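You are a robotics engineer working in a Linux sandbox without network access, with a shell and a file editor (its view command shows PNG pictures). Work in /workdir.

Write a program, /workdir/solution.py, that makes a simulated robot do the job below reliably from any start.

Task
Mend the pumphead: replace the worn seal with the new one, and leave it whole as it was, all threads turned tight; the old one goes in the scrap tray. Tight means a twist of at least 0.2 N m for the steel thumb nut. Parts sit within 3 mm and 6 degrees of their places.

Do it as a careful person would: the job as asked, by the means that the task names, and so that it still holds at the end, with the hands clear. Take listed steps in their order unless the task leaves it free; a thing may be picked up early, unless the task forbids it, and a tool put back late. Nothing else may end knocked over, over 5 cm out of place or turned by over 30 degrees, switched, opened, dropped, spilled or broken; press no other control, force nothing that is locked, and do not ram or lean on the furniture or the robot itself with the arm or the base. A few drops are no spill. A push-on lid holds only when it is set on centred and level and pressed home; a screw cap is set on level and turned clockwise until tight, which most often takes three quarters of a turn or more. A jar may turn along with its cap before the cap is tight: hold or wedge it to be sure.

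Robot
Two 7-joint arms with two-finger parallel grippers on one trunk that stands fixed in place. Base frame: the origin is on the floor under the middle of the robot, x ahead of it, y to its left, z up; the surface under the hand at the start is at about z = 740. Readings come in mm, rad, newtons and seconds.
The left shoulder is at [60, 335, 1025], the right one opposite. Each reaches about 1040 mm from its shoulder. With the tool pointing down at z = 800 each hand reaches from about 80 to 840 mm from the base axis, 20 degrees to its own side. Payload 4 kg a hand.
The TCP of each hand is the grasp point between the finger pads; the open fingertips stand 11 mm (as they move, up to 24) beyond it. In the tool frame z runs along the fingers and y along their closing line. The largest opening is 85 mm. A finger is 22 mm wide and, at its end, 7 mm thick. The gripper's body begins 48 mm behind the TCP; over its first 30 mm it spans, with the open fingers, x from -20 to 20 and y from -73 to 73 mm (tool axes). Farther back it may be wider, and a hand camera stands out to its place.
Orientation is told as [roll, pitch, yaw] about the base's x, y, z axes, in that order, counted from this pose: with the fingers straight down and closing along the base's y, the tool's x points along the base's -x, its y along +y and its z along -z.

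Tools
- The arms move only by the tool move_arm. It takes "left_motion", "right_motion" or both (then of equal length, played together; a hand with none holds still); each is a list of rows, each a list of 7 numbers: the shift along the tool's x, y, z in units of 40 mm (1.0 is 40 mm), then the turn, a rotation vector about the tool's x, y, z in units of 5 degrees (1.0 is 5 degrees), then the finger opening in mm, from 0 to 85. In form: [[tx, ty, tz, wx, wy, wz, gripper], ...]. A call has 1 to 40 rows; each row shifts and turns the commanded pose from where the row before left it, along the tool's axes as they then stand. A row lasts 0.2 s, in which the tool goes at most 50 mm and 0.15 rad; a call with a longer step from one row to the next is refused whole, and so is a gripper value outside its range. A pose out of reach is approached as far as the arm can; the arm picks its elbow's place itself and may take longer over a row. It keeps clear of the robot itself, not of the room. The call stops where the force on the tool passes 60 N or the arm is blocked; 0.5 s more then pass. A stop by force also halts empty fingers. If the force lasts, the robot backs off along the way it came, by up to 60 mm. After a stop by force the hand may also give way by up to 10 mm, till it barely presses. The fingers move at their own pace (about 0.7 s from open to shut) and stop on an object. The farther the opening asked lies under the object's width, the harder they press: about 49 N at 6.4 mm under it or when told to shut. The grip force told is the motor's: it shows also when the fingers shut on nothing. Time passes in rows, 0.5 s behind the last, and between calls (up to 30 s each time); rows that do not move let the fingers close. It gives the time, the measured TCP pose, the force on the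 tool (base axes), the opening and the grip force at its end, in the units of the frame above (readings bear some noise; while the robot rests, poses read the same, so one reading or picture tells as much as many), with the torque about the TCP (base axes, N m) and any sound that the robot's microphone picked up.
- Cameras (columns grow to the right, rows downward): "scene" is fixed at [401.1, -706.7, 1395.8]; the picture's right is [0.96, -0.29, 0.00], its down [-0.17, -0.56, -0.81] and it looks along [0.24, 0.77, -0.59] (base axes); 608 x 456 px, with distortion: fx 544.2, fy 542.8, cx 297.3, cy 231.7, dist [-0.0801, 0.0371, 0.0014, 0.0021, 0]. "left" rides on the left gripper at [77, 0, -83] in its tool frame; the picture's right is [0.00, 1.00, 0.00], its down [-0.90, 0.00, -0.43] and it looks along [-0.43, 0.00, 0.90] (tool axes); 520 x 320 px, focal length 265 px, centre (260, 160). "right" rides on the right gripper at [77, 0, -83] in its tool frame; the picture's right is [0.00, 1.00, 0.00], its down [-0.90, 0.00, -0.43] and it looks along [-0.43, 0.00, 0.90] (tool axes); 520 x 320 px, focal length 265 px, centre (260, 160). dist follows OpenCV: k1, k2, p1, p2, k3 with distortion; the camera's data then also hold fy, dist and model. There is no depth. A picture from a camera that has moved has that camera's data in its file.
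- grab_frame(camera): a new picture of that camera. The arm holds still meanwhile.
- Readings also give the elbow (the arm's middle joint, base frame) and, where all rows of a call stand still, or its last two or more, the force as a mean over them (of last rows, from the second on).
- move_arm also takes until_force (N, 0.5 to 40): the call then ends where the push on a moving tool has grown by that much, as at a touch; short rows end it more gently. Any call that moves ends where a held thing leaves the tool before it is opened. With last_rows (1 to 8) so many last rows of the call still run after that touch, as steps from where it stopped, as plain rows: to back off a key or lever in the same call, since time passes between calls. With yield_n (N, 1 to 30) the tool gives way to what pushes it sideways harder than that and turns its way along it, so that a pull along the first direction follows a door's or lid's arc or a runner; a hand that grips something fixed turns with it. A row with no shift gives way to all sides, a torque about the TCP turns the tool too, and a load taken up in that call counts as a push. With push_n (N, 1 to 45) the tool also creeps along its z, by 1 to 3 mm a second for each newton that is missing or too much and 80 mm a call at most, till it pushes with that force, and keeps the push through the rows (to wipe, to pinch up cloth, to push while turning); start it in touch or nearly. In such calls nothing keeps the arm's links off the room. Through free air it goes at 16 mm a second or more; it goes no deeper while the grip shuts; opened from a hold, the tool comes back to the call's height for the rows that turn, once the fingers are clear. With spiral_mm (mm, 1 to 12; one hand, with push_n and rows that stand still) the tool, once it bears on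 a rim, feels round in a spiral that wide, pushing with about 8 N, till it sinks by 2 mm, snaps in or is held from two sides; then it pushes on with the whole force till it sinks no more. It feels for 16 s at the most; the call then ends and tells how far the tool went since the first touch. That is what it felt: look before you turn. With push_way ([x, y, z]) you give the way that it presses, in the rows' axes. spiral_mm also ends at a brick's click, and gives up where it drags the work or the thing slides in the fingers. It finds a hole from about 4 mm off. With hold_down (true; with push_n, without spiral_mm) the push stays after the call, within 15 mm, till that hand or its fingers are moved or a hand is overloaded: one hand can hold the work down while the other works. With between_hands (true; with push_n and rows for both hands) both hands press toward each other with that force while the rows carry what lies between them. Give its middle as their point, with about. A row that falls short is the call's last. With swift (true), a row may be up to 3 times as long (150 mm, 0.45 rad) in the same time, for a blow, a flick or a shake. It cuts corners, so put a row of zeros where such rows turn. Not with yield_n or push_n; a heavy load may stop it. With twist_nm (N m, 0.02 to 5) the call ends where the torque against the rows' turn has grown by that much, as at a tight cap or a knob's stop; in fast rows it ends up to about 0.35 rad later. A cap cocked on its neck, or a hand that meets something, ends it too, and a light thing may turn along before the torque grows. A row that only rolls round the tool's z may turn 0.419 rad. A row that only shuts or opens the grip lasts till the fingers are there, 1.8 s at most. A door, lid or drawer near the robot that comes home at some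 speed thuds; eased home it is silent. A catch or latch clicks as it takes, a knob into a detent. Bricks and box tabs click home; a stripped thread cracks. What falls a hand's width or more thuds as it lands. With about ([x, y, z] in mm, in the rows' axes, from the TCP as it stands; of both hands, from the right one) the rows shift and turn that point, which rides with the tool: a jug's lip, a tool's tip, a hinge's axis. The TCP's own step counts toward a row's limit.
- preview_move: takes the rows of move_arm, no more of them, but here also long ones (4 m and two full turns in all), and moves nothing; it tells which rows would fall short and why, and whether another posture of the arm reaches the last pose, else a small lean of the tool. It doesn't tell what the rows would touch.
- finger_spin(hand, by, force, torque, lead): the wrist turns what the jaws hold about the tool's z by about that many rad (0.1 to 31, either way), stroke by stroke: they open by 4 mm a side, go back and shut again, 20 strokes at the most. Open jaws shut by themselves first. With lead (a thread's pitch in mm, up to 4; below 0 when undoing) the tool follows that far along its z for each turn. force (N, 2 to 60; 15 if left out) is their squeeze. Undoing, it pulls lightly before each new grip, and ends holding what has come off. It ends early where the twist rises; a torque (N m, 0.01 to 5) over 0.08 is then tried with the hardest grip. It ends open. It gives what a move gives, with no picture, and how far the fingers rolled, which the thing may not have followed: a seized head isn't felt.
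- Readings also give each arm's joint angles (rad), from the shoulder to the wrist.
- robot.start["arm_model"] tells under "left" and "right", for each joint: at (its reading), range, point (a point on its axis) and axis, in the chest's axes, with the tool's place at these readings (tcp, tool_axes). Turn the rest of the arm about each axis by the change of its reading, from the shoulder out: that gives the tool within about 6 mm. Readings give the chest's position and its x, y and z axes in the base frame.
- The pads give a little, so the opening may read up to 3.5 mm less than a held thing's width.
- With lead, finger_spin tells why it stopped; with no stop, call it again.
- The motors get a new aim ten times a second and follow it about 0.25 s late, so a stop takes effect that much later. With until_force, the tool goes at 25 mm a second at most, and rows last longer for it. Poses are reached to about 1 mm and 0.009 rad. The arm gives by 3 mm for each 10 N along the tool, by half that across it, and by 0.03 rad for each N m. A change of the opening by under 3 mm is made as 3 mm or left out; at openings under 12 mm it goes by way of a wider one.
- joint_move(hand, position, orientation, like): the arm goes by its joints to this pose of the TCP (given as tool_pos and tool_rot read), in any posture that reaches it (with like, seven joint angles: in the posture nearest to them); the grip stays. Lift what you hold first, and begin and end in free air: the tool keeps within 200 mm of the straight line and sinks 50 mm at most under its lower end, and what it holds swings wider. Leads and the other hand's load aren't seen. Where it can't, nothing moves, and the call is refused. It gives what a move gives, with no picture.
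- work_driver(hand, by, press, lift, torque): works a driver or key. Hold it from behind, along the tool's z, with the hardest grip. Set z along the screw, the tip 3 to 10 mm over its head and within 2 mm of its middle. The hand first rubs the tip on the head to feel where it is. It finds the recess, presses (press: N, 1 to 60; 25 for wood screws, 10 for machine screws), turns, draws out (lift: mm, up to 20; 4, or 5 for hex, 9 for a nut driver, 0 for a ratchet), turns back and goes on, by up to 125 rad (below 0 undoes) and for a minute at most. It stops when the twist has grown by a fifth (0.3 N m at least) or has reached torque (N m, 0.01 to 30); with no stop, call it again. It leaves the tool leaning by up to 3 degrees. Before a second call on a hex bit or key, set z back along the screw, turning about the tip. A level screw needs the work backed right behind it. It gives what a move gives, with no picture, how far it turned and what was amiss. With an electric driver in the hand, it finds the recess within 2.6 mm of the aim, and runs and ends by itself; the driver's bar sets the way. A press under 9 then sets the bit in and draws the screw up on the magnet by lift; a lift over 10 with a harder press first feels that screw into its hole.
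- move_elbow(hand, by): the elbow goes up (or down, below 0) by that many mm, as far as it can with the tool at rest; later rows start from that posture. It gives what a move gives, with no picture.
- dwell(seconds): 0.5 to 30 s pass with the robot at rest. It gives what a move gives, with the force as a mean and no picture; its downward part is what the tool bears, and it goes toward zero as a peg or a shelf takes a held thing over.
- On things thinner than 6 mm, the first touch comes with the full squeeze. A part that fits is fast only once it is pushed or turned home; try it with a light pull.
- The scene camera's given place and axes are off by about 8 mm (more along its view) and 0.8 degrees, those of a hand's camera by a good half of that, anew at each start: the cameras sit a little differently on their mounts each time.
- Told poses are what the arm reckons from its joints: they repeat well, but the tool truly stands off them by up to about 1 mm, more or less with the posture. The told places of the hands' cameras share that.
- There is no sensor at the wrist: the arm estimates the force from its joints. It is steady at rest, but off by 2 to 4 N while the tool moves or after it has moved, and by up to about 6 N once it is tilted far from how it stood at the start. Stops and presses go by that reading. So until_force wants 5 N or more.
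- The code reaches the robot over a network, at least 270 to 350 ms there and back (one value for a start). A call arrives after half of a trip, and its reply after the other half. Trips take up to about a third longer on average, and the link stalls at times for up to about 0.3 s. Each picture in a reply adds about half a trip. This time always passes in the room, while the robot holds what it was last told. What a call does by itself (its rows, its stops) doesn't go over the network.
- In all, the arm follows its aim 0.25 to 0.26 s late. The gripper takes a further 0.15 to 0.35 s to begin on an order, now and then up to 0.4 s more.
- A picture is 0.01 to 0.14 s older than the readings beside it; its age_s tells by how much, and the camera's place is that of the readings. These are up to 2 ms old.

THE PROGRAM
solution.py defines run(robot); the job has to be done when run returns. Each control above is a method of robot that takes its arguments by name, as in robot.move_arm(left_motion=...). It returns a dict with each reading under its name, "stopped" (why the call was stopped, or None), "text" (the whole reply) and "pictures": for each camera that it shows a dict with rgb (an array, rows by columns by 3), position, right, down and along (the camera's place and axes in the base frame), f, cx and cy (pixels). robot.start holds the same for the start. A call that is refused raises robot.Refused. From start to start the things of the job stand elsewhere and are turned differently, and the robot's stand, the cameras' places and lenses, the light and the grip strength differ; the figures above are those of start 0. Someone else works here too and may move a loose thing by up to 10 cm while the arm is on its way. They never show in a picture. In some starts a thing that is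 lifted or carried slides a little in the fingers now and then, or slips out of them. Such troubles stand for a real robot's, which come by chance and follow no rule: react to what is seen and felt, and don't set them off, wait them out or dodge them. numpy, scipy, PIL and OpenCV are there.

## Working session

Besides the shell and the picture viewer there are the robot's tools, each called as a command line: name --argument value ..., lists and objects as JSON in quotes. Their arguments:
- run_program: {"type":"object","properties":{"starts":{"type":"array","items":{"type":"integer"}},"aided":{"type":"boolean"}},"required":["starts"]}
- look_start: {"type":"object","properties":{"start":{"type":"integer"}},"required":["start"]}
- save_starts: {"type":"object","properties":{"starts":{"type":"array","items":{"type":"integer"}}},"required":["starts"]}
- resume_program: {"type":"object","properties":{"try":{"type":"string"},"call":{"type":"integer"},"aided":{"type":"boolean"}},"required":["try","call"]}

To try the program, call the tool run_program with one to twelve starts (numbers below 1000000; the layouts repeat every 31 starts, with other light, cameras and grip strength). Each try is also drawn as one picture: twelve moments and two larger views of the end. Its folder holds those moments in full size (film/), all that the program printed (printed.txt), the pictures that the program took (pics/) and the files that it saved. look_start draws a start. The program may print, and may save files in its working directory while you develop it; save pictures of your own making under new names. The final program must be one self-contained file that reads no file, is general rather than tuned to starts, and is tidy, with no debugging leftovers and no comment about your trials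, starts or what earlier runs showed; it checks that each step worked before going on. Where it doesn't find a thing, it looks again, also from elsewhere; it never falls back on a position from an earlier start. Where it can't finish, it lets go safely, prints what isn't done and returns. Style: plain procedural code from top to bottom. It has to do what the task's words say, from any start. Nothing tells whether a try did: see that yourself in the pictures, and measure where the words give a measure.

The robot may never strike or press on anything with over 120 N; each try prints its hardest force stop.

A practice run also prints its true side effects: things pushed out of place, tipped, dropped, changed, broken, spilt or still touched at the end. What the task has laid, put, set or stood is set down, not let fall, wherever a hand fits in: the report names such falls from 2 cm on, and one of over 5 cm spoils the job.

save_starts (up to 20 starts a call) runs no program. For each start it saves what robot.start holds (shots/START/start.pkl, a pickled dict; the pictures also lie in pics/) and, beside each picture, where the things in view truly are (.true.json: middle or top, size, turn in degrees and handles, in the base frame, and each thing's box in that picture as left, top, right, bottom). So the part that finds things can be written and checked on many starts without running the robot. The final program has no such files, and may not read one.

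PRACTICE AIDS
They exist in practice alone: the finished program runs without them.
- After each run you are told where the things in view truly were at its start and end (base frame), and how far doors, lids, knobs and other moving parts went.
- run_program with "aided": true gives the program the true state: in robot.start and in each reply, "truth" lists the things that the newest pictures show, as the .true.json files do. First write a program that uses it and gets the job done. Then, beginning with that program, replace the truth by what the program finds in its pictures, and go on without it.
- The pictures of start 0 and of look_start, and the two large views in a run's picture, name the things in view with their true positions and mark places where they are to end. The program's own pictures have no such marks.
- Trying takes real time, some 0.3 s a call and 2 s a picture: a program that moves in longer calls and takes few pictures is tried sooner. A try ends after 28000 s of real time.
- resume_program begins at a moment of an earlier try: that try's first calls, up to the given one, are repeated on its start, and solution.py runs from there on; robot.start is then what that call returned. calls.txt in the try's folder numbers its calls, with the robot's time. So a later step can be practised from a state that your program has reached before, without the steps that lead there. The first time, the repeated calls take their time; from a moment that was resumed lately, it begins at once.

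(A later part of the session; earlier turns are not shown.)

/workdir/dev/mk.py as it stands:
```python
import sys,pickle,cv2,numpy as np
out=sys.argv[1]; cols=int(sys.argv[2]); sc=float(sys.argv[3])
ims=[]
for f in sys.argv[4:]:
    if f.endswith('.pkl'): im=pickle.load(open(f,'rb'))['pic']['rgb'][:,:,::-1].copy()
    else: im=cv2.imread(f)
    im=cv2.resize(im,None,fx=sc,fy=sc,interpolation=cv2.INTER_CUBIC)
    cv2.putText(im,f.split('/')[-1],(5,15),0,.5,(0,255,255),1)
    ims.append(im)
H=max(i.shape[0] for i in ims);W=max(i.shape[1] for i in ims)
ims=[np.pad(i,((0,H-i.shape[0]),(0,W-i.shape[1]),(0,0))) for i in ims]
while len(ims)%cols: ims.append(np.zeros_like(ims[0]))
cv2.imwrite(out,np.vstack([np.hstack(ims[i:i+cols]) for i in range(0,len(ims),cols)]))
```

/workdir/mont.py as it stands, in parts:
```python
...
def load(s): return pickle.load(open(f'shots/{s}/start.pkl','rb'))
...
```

View /tmp/m1.png

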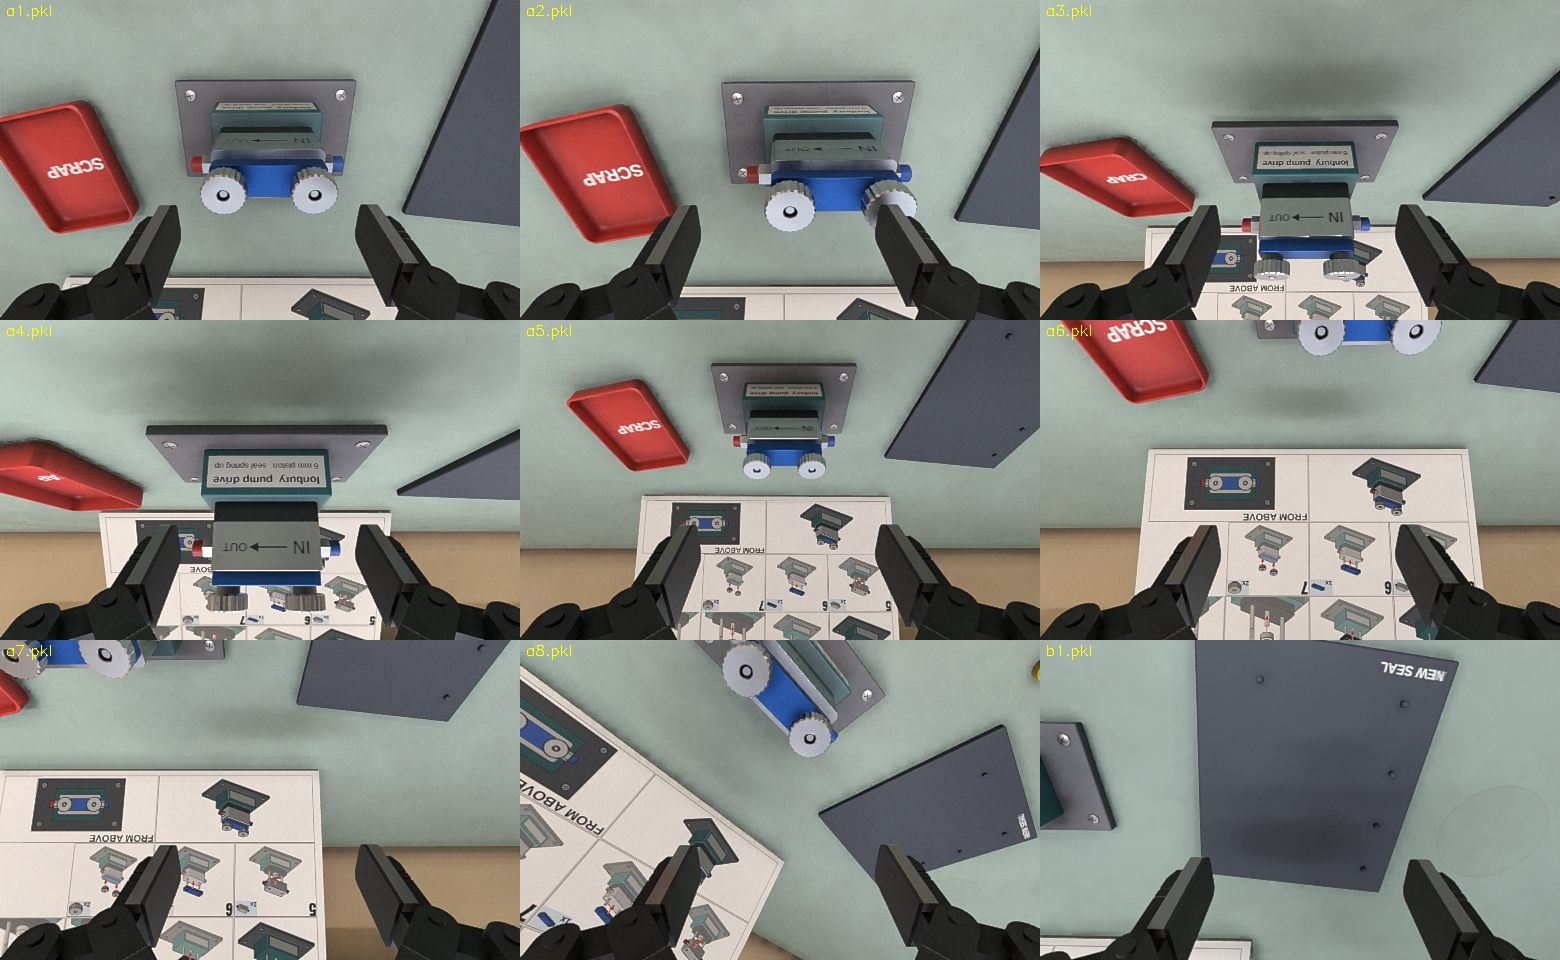

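View /tmp/m2.png

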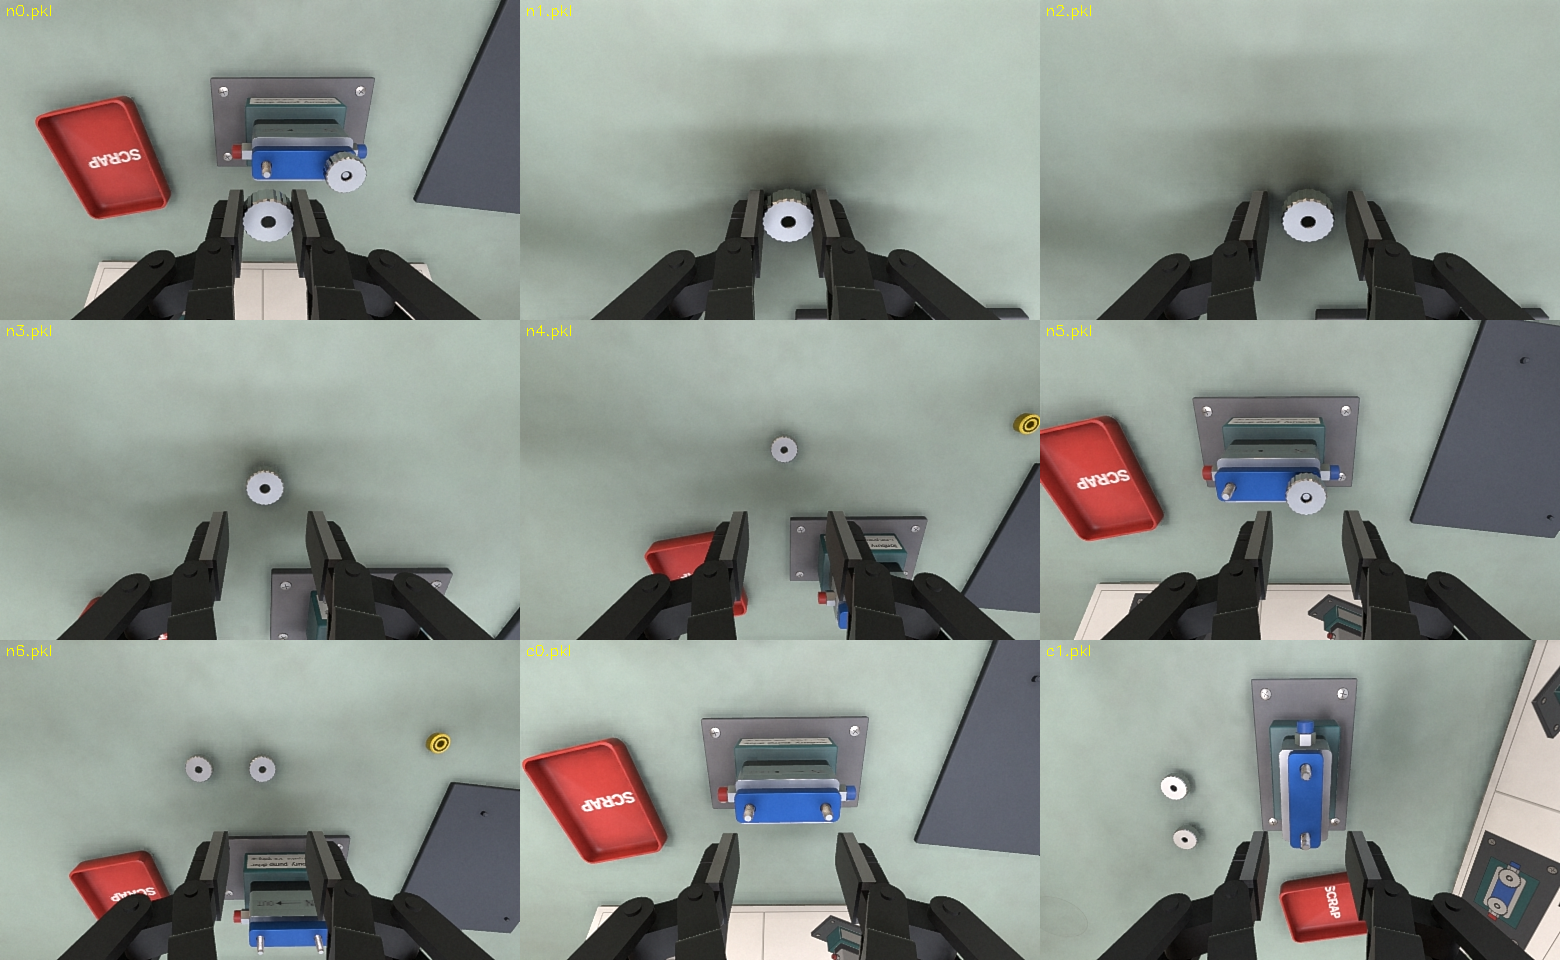

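View /tmp/m3.png

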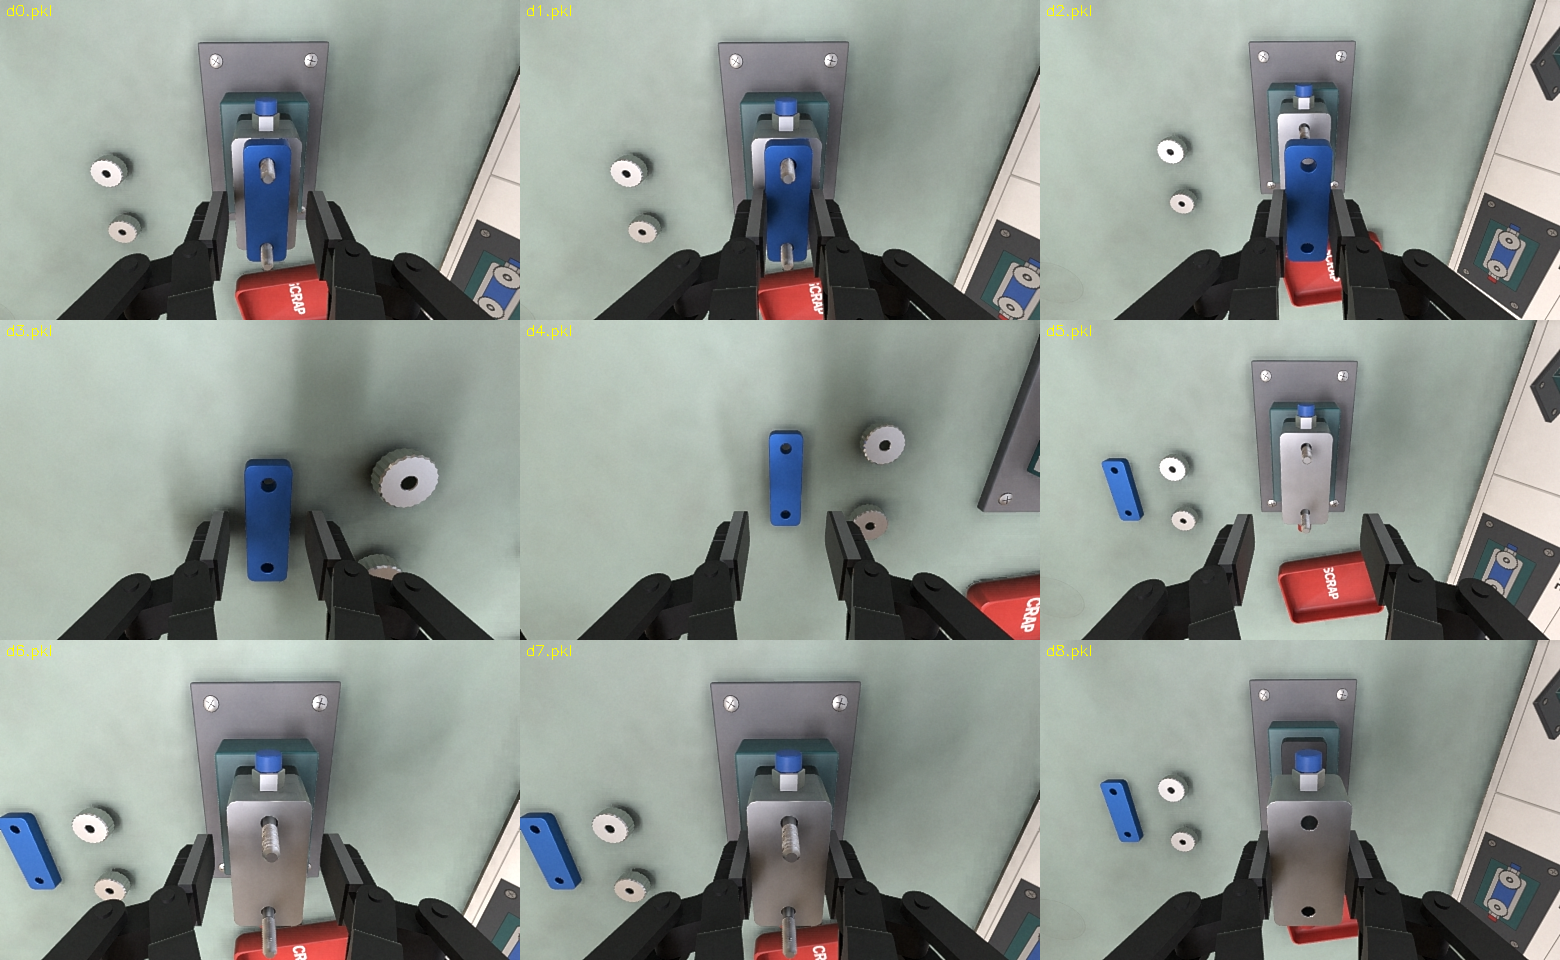

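View /tmp/m4.png

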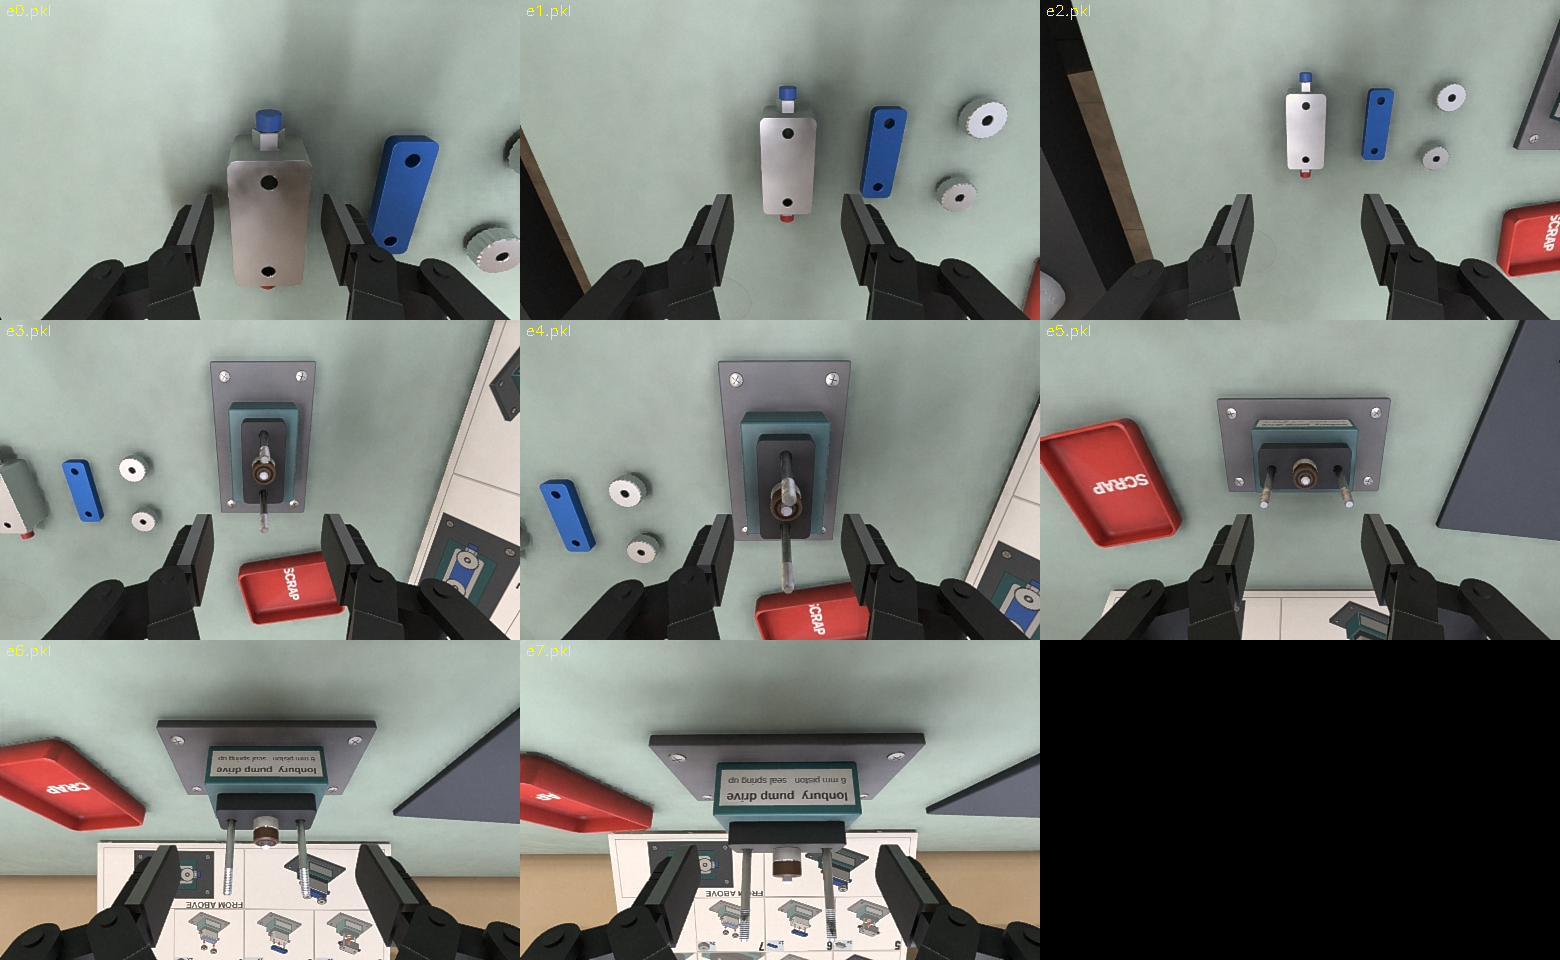

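```bash
cd /workdir; python dev/mk.py /tmp/m1.png 3 1.0 runs/008_start0/f*.pkl runs/009_start0/f*.pkl; python dev/mk.py /tmp/m2.png 3 1.0 runs/009_start0/g*.pkl runs/009_start0/h*.pkl runs/012_start0/k0.pkl runs/012_start0/j2.pkl; python dev/mk.py /tmp/m3.png 3 1.0 runs/003_start0/b[2-6].pkl runs/011_start0/j*.pkl; cat show.py | head -40
```

```text
import json,pickle,sys
for s in range(31):
    d=pickle.load(open(f'shots/{s}/start.pkl','rb'))
    print('==',s,d['left_tool_pos'],d['right_tool_pos'],d['chest position'], [round(x) for x in d['pictures']['scene']['position']])
    t=json.load(open(f'shots/{s}/pics/000_scene.true.json'))
    for o in t['things']:
        print('   ',o['name'],o.get('centre',o.get('top')),o['size'],o['yaw'],o.get('foot_top_z'))
```

View /tmp/m1.png

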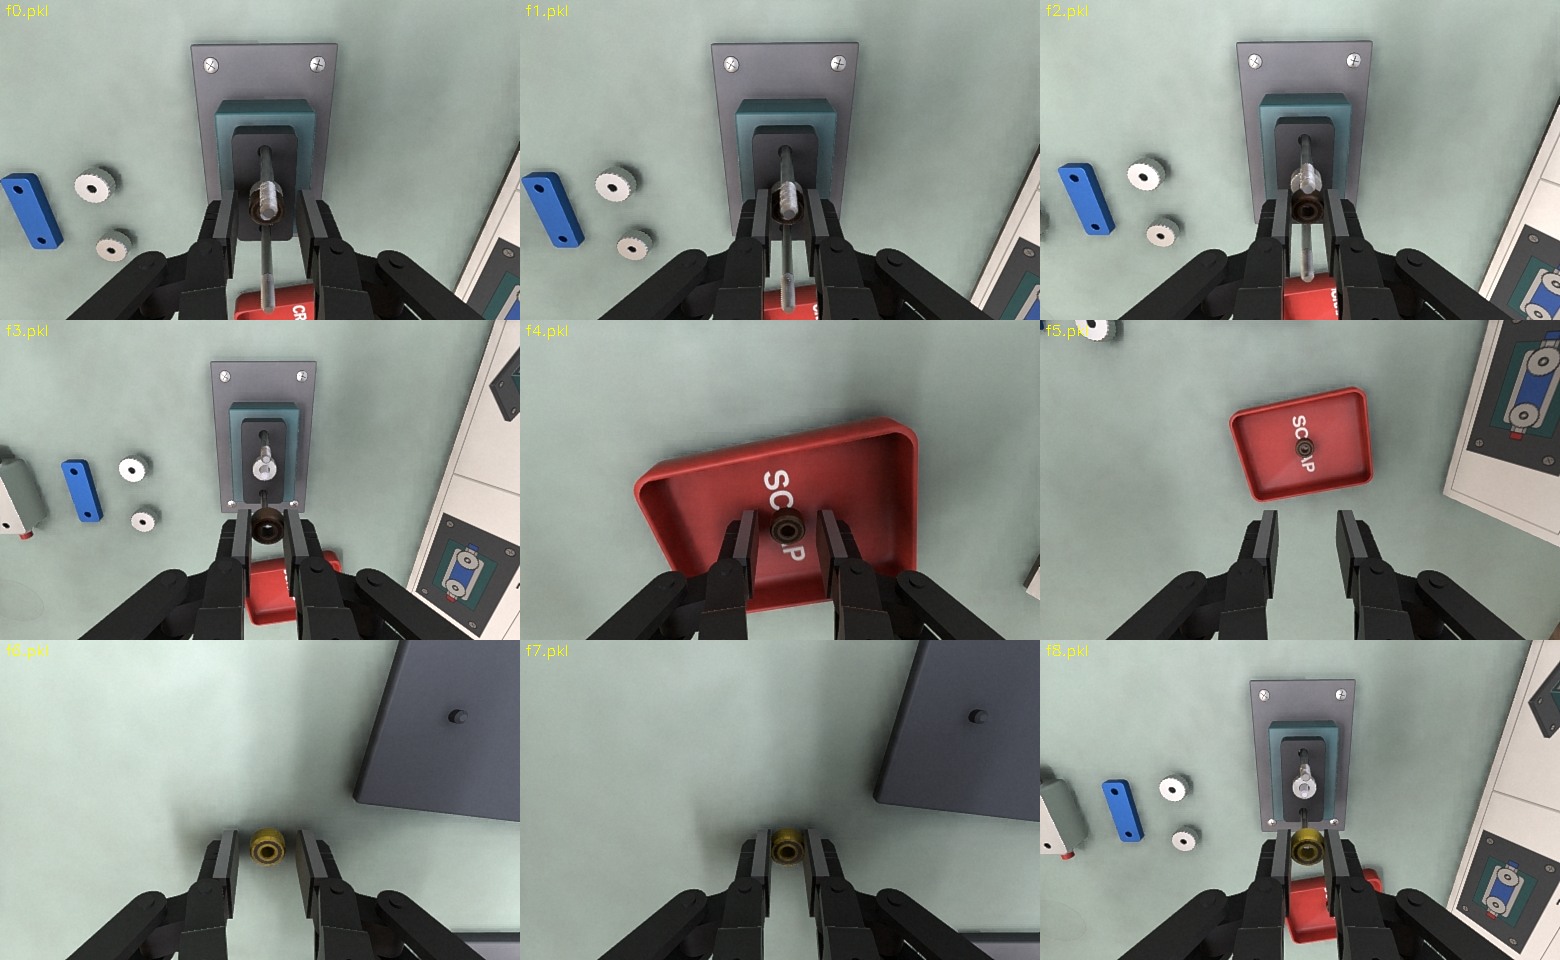

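View /tmp/m2.png

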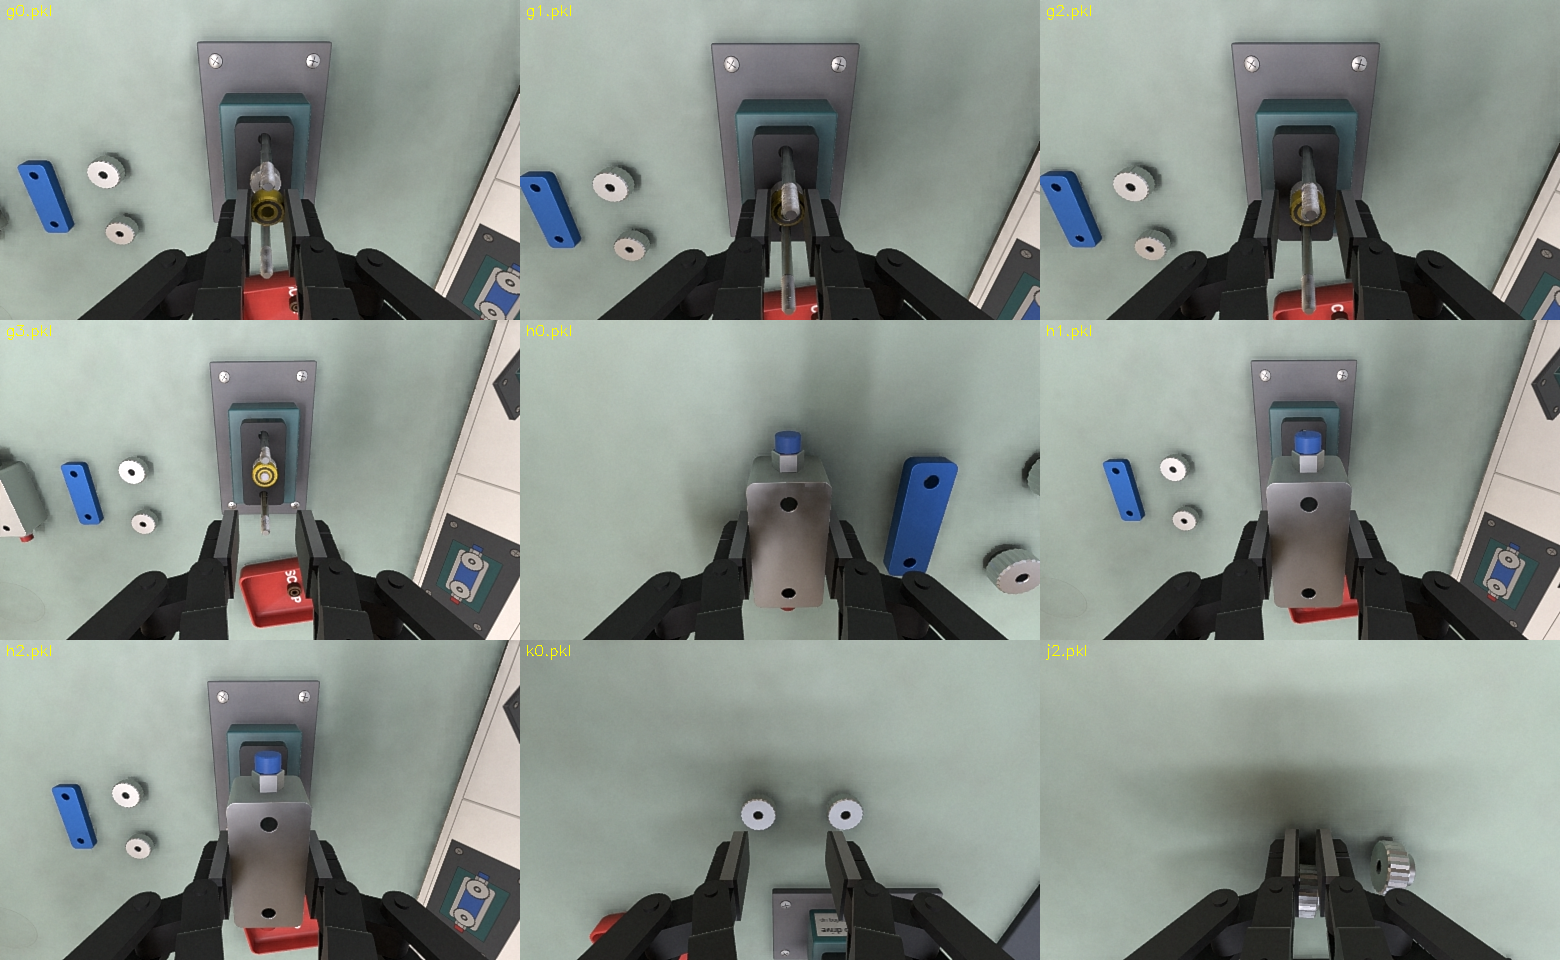

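View /tmp/m3.png

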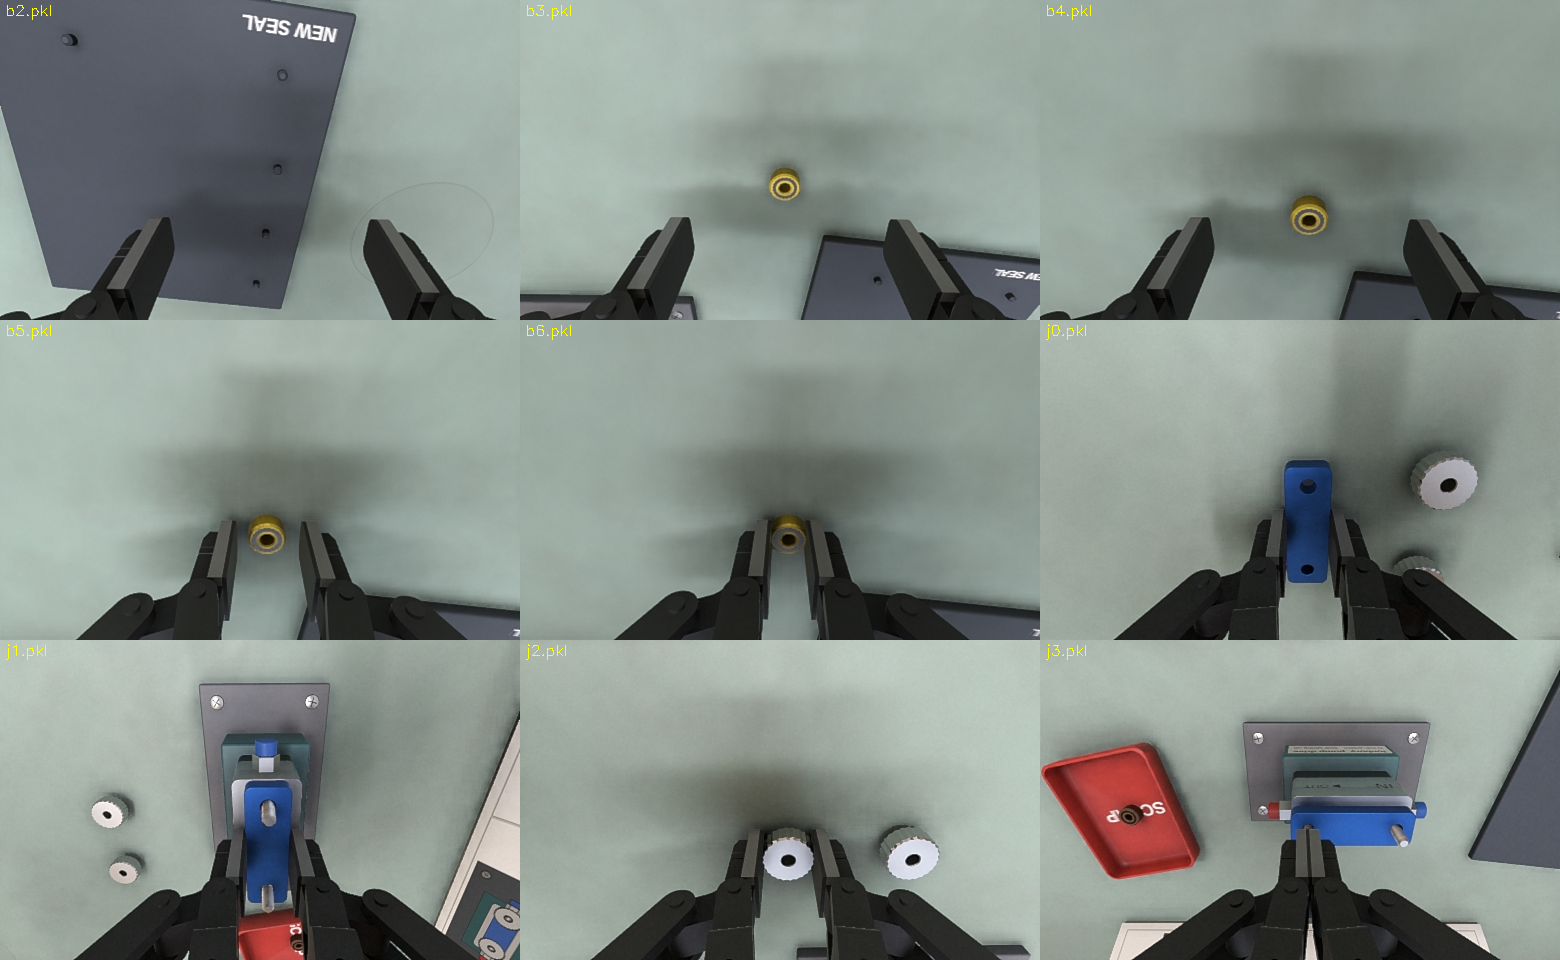

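```bash
cd /workdir; cat > dev/lay.py <<'E'
import json,pickle,sys,numpy as np
for s in range(31):
    d=pickle.load(open(f'shots/{s}/start.pkl','rb'))
    T={}
    for c in ('scene','left','right'):
        for o in json.load(open(f'shots/{s}/pics/000_{c}.true.json'))['things']:
            T.setdefault(o['name'],o)
    f=lambda n:(T[n].get('centre',T[n].get('top')),T[n]['yaw'],T[n].get('tilt')) if n in T else None
    print(s,'L',np.round(d['left_tool_pos']).astype(int),'R',np.round(d['right_tool_pos']).astype(int),'ch',d['chest position'],np.round(np.degrees(d['chest axes'][0][1]),1),'| pump',f('clamp bar')[0][:2],f('clamp bar')[1],'seal',f('seal'),'tray',f('scrap')[:2] if f('scrap') else None,'board',f('dark parts board')[:2] if f('dark parts board') else None)
E
python dev/lay.py; python - <<'E'
import pickle
d=pickle.load(open('/workdir/shots/0/start.pkl','rb'))
print(d.keys()); print(d['text']); import json; print(json.dumps(d['arm_model']))
E
```

```text
0 L [ 440  134 1104] R [ 399 -228 1110] ch [-0.2, -0.0, 1024.8] 0.0 | pump [688.0, -50.0] -90.0 seal ([540.0, 94.0, 744.0], -150.0, 0) tray ([725.0, -233.0, 744.0], -79.0) board ([690.0, 191.0, 746.0], -97.0)
1 L [ 456  294 1070] R [ 510 -187 1039] ch [-0.0, 0.0, 1024.8] 0.0 | pump [688.0, 50.0] -90.0 seal ([587.0, 384.0, 744.0], -98.0, 0) tray ([668.0, -173.0, 744.0], -108.0) board ([719.0, 308.0, 746.0], -92.0)
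2 L [ 524  147 1024] R [ 392 -242 1126] ch [-0.1, 0.1, 1024.8] 0.0 | pump [688.0, -100.0] -90.0 seal ([747.0, 271.0, 744.0], -177.0, 0) tray ([683.0, -316.0, 744.0], -73.0) board ([634.0, 114.0, 746.0], -110.0)
3 L [ 484  247 1069] R [ 453  -79 1072] ch [-0.0, 0.1, 1024.8] 0.0 | pump [638.0, 150.0] -90.0 seal ([745.0, 174.0, 744.0], 38.0, 0) tray ([672.0, -69.0, 744.0], -54.0) board ([535.0, 334.0, 746.0], -85.0)
4 L [ 414  200 1094] R [ 418 -190 1113] ch [0.1, 0.1, 1024.9] 0.0 | pump [638.0, 50.0] -90.0 seal ([682.0, 241.0, 752.0], -39.0, 0) tray ([611.0, -171.0, 744.0], -86.0) board ([664.0, 295.0, 746.0], -107.0)
5 L [ 430  162 1057] R [ 463 -287 1101] ch [-0.1, 0.0, 1024.8] 0.0 | pump [638.0, -50.0] -90.0 seal ([646.0, 189.0, 752.0], -119.0, 0) tray ([616.0, -232.0, 744.0], -55.0) board ([591.0, 164.0, 746.0], -54.0)
6 L [ 453   78 1107] R [ 499 -382 1091] ch [0.1, 0.0, 1024.8] 0.0 | pump [638.0, -100.0] -90.0 seal ([707.0, 6.0, 744.0], 85.0, 0) tray ([671.0, -249.0, 744.0], -87.0) board ([590.0, 113.0, 746.0], -93.0)
7 L [ 418  192 1123] R [ 488 -240 1052] ch [0.1, 0.0, 1025.0] 0.0 | pump [638.0, 50.0] -90.0 seal ([485.0, 47.0, 744.0], 61.0, 0) tray ([611.0, -161.0, 744.0], -79.0) board ([623.0, 305.0, 746.0], -118.0)
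8 L [ 368   75 1134] R [ 395 -235 1130] ch [0.0, -0.1, 1024.8] 0.0 | pump [638.0, -100.0] -90.0 seal ([508.0, -143.0, 744.0], 161.0, 0) tray ([604.0, -263.0, 744.0], -77.0) board ([544.0, 141.0, 746.0], -105.0)
9 L [ 495  223 1041] R [ 441 -131 1094] ch [-0.0, -0.2, 1024.8] 0.0 | pump [638.0, 50.0] -90.0 seal ([587.0, 36.0, 749.0], 87.0, 40) tray ([611.0, -88.0, 744.0], -88.0) board ([506.0, 282.0, 746.0], -128.0)
10 L [ 540   57 1092] R [ 464 -284 1063] ch [-0.1, -0.0, 1024.9] 0.0 | pump [688.0, -100.0] -90.0 seal ([644.0, -111.0, 752.0], 69.0, 0) tray ([658.0, -276.0, 744.0], -60.0) board ([711.0, 136.0, 746.0], -98.0)
11 L [ 428  167 1115] R [ 404 -220 1112] ch [0.0, -0.2, 1024.8] 0.0 | pump [688.0, -100.0] -90.0 seal ([551.0, 249.0, 744.0], 117.0, 0) tray ([633.0, -288.0, 744.0], -74.0) board ([618.0, 90.0, 746.0], -85.0)
12 L [ 441  128 1122] R [ 414 -199 1074] ch [0.1, 0.1, 1024.8] 0.0 | pump [638.0, -50.0] -90.0 seal ([502.0, 299.0, 744.0], -93.0, 0) tray ([539.0, -227.0, 744.0], -124.0) board ([672.0, 149.0, 746.0], -99.0)
13 L [ 433  156 1118] R [ 399 -230 1095] ch [0.0, -0.0, 1024.7] 0.0 | pump [638.0, -100.0] -90.0 seal ([555.0, 207.0, 749.0], -116.0, 43) tray ([594.0, -271.0, 744.0], -105.0) board ([659.0, 133.0, 746.0], -91.0)
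14 L [ 443  124 1104] R [ 407 -214 1131] ch [-0.0, -0.1, 1024.9] 0.0 | pump [638.0, -50.0] -90.0 seal ([586.0, 181.0, 752.0], -129.0, 0) tray ([577.0, -261.0, 744.0], -87.0) board ([556.0, 173.0, 746.0], -117.0)
15 L [ 436  146 1126] R [ 504 -204 1030] ch [-0.1, -0.0, 1024.8] 0.0 | pump [638.0, -50.0] -90.0 seal ([757.0, 239.0, 744.0], -139.0, 0) tray ([632.0, -237.0, 744.0], -99.0) board ([595.0, 149.0, 746.0], -88.0)
16 L [ 475  264 1095] R [ 431 -161 1084] ch [0.1, 0.1, 1024.8] 0.0 | pump [638.0, 50.0] -90.0 seal ([595.0, 112.0, 752.0], 16.0, 0) tray ([643.0, -102.0, 744.0], -90.0) board ([604.0, 308.0, 746.0], -71.0)
17 L [ 434  150 1081] R [ 413 -202 1077] ch [0.1, -0.2, 1024.8] 0.0 | pump [688.0, 0.0] -90.0 seal ([539.0, 195.0, 752.0], -33.0, 0) tray ([576.0, -157.0, 744.0], -85.0) board ([550.0, 206.0, 746.0], -51.0)
18 L [ 497  219 1063] R [ 510 -188 1038] ch [-0.1, 0.0, 1024.7] 0.0 | pump [638.0, 50.0] -90.0 seal ([477.0, 94.0, 744.0], 30.0, 0) tray ([595.0, -169.0, 744.0], -96.0) board ([673.0, 288.0, 746.0], -81.0)
19 L [ 432  159 1085] R [ 427 -170 1093] ch [-0.0, 0.1, 1024.7] 0.0 | pump [688.0, 0.0] -90.0 seal ([592.0, 234.0, 752.0], 155.0, 0) tray ([650.0, -192.0, 744.0], -95.0) board ([617.0, 182.0, 746.0], -50.0)
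20 L [ 422  183 1121] R [ 488 -240 1027] ch [-0.1, 0.2, 1024.8] 0.0 | pump [638.0, 50.0] -90.0 seal ([540.0, 89.0, 744.0], -88.0, 0) tray ([717.0, -141.0, 744.0], -97.0) board ([617.0, 277.0, 746.0], -88.0)
21 L [ 428  166 1067] R [ 423 -180 1120] ch [-0.0, -0.0, 1024.8] 0.0 | pump [638.0, -50.0] -90.0 seal ([428.0, 302.0, 744.0], 51.0, 0) tray ([538.0, -172.0, 744.0], -67.0) board ([603.0, 136.0, 746.0], -75.0)
22 L [ 446  111 1056] R [ 458 -292 1111] ch [0.0, 0.1, 1024.7] 0.0 | pump [688.0, -100.0] -90.0 seal ([610.0, 199.0, 749.0], -178.0, 41) tray ([676.0, -259.0, 744.0], -115.0) board ([691.0, 110.0, 746.0], -88.0)
23 L [ 444  118 1059] R [ 516 -355 1025] ch [-0.1, 0.0, 1024.9] 0.0 | pump [688.0, -100.0] -90.0 seal ([698.0, 270.0, 744.0], -48.0, 0) tray ([687.0, -305.0, 744.0], -63.0) board ([666.0, 81.0, 746.0], -93.0)
24 L [ 502  207 1024] R [ 438 -137 1131] ch [-0.0, -0.2, 1024.9] 0.0 | pump [638.0, 50.0] -90.0 seal ([464.0, 236.0, 744.0], 76.0, 0) tray ([651.0, -174.0, 744.0], -95.0) board ([664.0, 263.0, 746.0], -97.0)
25 L [ 530  118 1025] R [ 397 -233 1111] ch [0.0, 0.1, 1024.8] 0.0 | pump [688.0, -100.0] -90.0 seal ([615.0, 185.0, 752.0], -51.0, 0) tray ([529.0, -170.0, 744.0], 164.0) board ([620.0, 136.0, 746.0], -86.0)
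26 L [ 376   11 1030] R [ 472 -412 1046] ch [0.0, 0.1, 1024.7] 0.0 | pump [638.0, -150.0] -90.0 seal ([421.0, -90.0, 744.0], -95.0, 0) tray ([490.0, -294.0, 744.0], 38.0) board ([560.0, 70.0, 746.0], -88.0)
27 L [ 478  258 1036] R [ 525 -141 1032] ch [0.2, -0.1, 1024.6] 0.0 | pump [638.0, 50.0] -90.0 seal ([492.0, 158.0, 744.0], 138.0, 0) tray ([717.0, -100.0, 744.0], -95.0) board ([594.0, 288.0, 746.0], -83.0)
28 L [ 506  200 1056] R [ 433 -154 1060] ch [0.1, -0.1, 1024.8] 0.0 | pump [638.0, 50.0] -90.0 seal ([437.0, 127.0, 744.0], 175.0, 0) tray ([635.0, -129.0, 744.0], -87.0) board ([557.0, 301.0, 746.0], -116.0)
29 L [ 430  165 1065] R [ 492 -231 1053] ch [0.1, -0.1, 1024.7] 0.0 | pump [688.0, 0.0] -90.0 seal ([500.0, 293.0, 744.0], -52.0, 0) tray ([714.0, -142.0, 744.0], -79.0) board ([713.0, 203.0, 746.0], -80.0)
30 L [ 484  247 1077] R [ 436 -146 1080] ch [0.1, 0.0, 1024.6] 0.0 | pump [638.0, 50.0] -90.0 seal ([548.0, -20.0, 744.0], 102.0, 0) tray ([595.0, -138.0, 744.0], -81.0) board ([661.0, 230.0, 746.0], -95.0)
dict_keys(['stopped', 'text', 'clock', 'left_tool_pos', 'left_tool_rot', 'left_contact_force', 'left_torque', 'left_opening', 'left_grip_force', 'left_joint angles', 'left_elbow', 'right_tool_pos', 'right_tool_rot', 'right_contact_force', 'right_torque', 'right_opening', 'right_grip_force', 'right_joint angles', 'right_elbow', 'chest position', 'chest axes', 'pictures', 'arm_model'])
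clock: 0.0
left_tool_pos: [439.9, 134.3, 1104.1]
left_tool_rot: [0.0, 0.0, 0.0]
left_contact_force: [0.0, 0.0, 0.0]
left_torque: [0.0, 0.0, 0.0]
left_opening: 85.3
left_grip_force: 0.0
left_joint angles: [0.077, 0.325, -0.578, 1.335, 0.176, 1.532, 2.505]
left_elbow: [190.9, 326.0, 1425.0]
right_tool_pos: [399.2, -227.5, 1110.2]
right_tool_rot: [0.0, 0.0, 0.002]
right_contact_force: [0.0, 0.0, 0.0]
right_torque: [0.0, 0.0, 0.0]
right_opening: 85.3
right_grip_force: 0.1
right_joint angles: [-0.719, 0.361, -1.414, 1.524, 0.358, 1.56, 2.454]
right_elbow: [160.0, -432.1, 1421.1]
chest position: [-0.2, -0.0, 1024.8]
chest axes: [[1.0, 0.0004, 0.0], [-0.0004, 1.0, 0.0], [0.0, 0.0, 1.0]]
{"left": {"at": [0.07679, 0.32481, -0.57788, 1.33553, 0.17558, 1.53153, 2.50437], "range": [[-3.05433, 3.05433], [-2.19911, 2.19911], [-3.05433, 3.05433], [0.03491, 2.53073], [-3.05433, 3.05433], [-2.04204, 2.04204], [-3.05433, 3.05433]], "point": [[60.0, 330.0, -128.4], [60.4, 335.4, 0.0], [127.9, 336.6, 199.4], [191.1, 326.3, 399.9], [354.8, 197.4, 392.8], [439.8, 134.2, 388.7], [439.7, 134.1, 221.2]], "axis": [[0.0, 0.0, -1.0], [0.0767, 0.9971, 0.0], [0.3183, -0.0245, 0.9477], [0.5803, 0.7955, -0.1743], [0.8032, -0.5945, -0.0391], [0.595, 0.8038, 0.0001], [0.0002, 0.0, -1.0]], "slides": [false, false, false, false, false, false, false], "tcp": [439.8, 134.1, 79.2], "tool_axes": [[-1.0, 0.0, -0.0002], [0.0, 1.0, 0.0], [0.0002, 0.0, -1.0]]}, "right": {"at": [-0.71977, 0.36041, -1.41459, 1.52315, 0.35709, 1.5605, 2.45446], "range": [[-3.05433, 3.05433], [-2.19911, 2.19911], [-3.05433, 3.05433], [0.03491, 2.53073], [-3.05433, 3.05433], [-2.04204, 2.04204], [-3.05433, 3.05433]], "point": [[60.0, -330.0, -128.4], [56.5, -334.0, 0.0], [108.1, -387.8, 196.9], [160.1, -432.0, 395.9], [317.3, -295.1, 396.0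], [399.0, -227.7, 394.9], [399.1, -227.7, 227.5]], "axis": [[0.0, 0.0, 1.0], [0.6592, 0.752, 0.0], [-0.2652, 0.2325, -0.9357], [-0.5925, 0.7264, 0.3484], [-0.7725, -0.635, 0.0102], [-0.635, 0.7725, -0.0011], [-0.0008, 0.0008, 1.0]], "slides": [false, false, false, false, false, false, false], "tcp": [399.2, -227.8, 85.4], "tool_axes": [[-1.0, -0.0009, -0.0008], [-0.0009, 1.0, -0.0008], [0.0008, -0.0008, -1.0]]}}
```

```bash
cd /workdir; python dev/mk.py /tmp/m1.png 4 0.75 $(for s in 1 2 3 4 5 6 7 8 9 10 11 12; do echo shots/$s/pics/000_scene.png; done); python dev/mk.py /tmp/m2.png 4 0.8 $(for s in 1 2 3 4 5 6 7 8 9 10; do echo shots/$s/pics/000_right.png shots/$s/pics/000_left.png; done)
```

```text
(no output)
```

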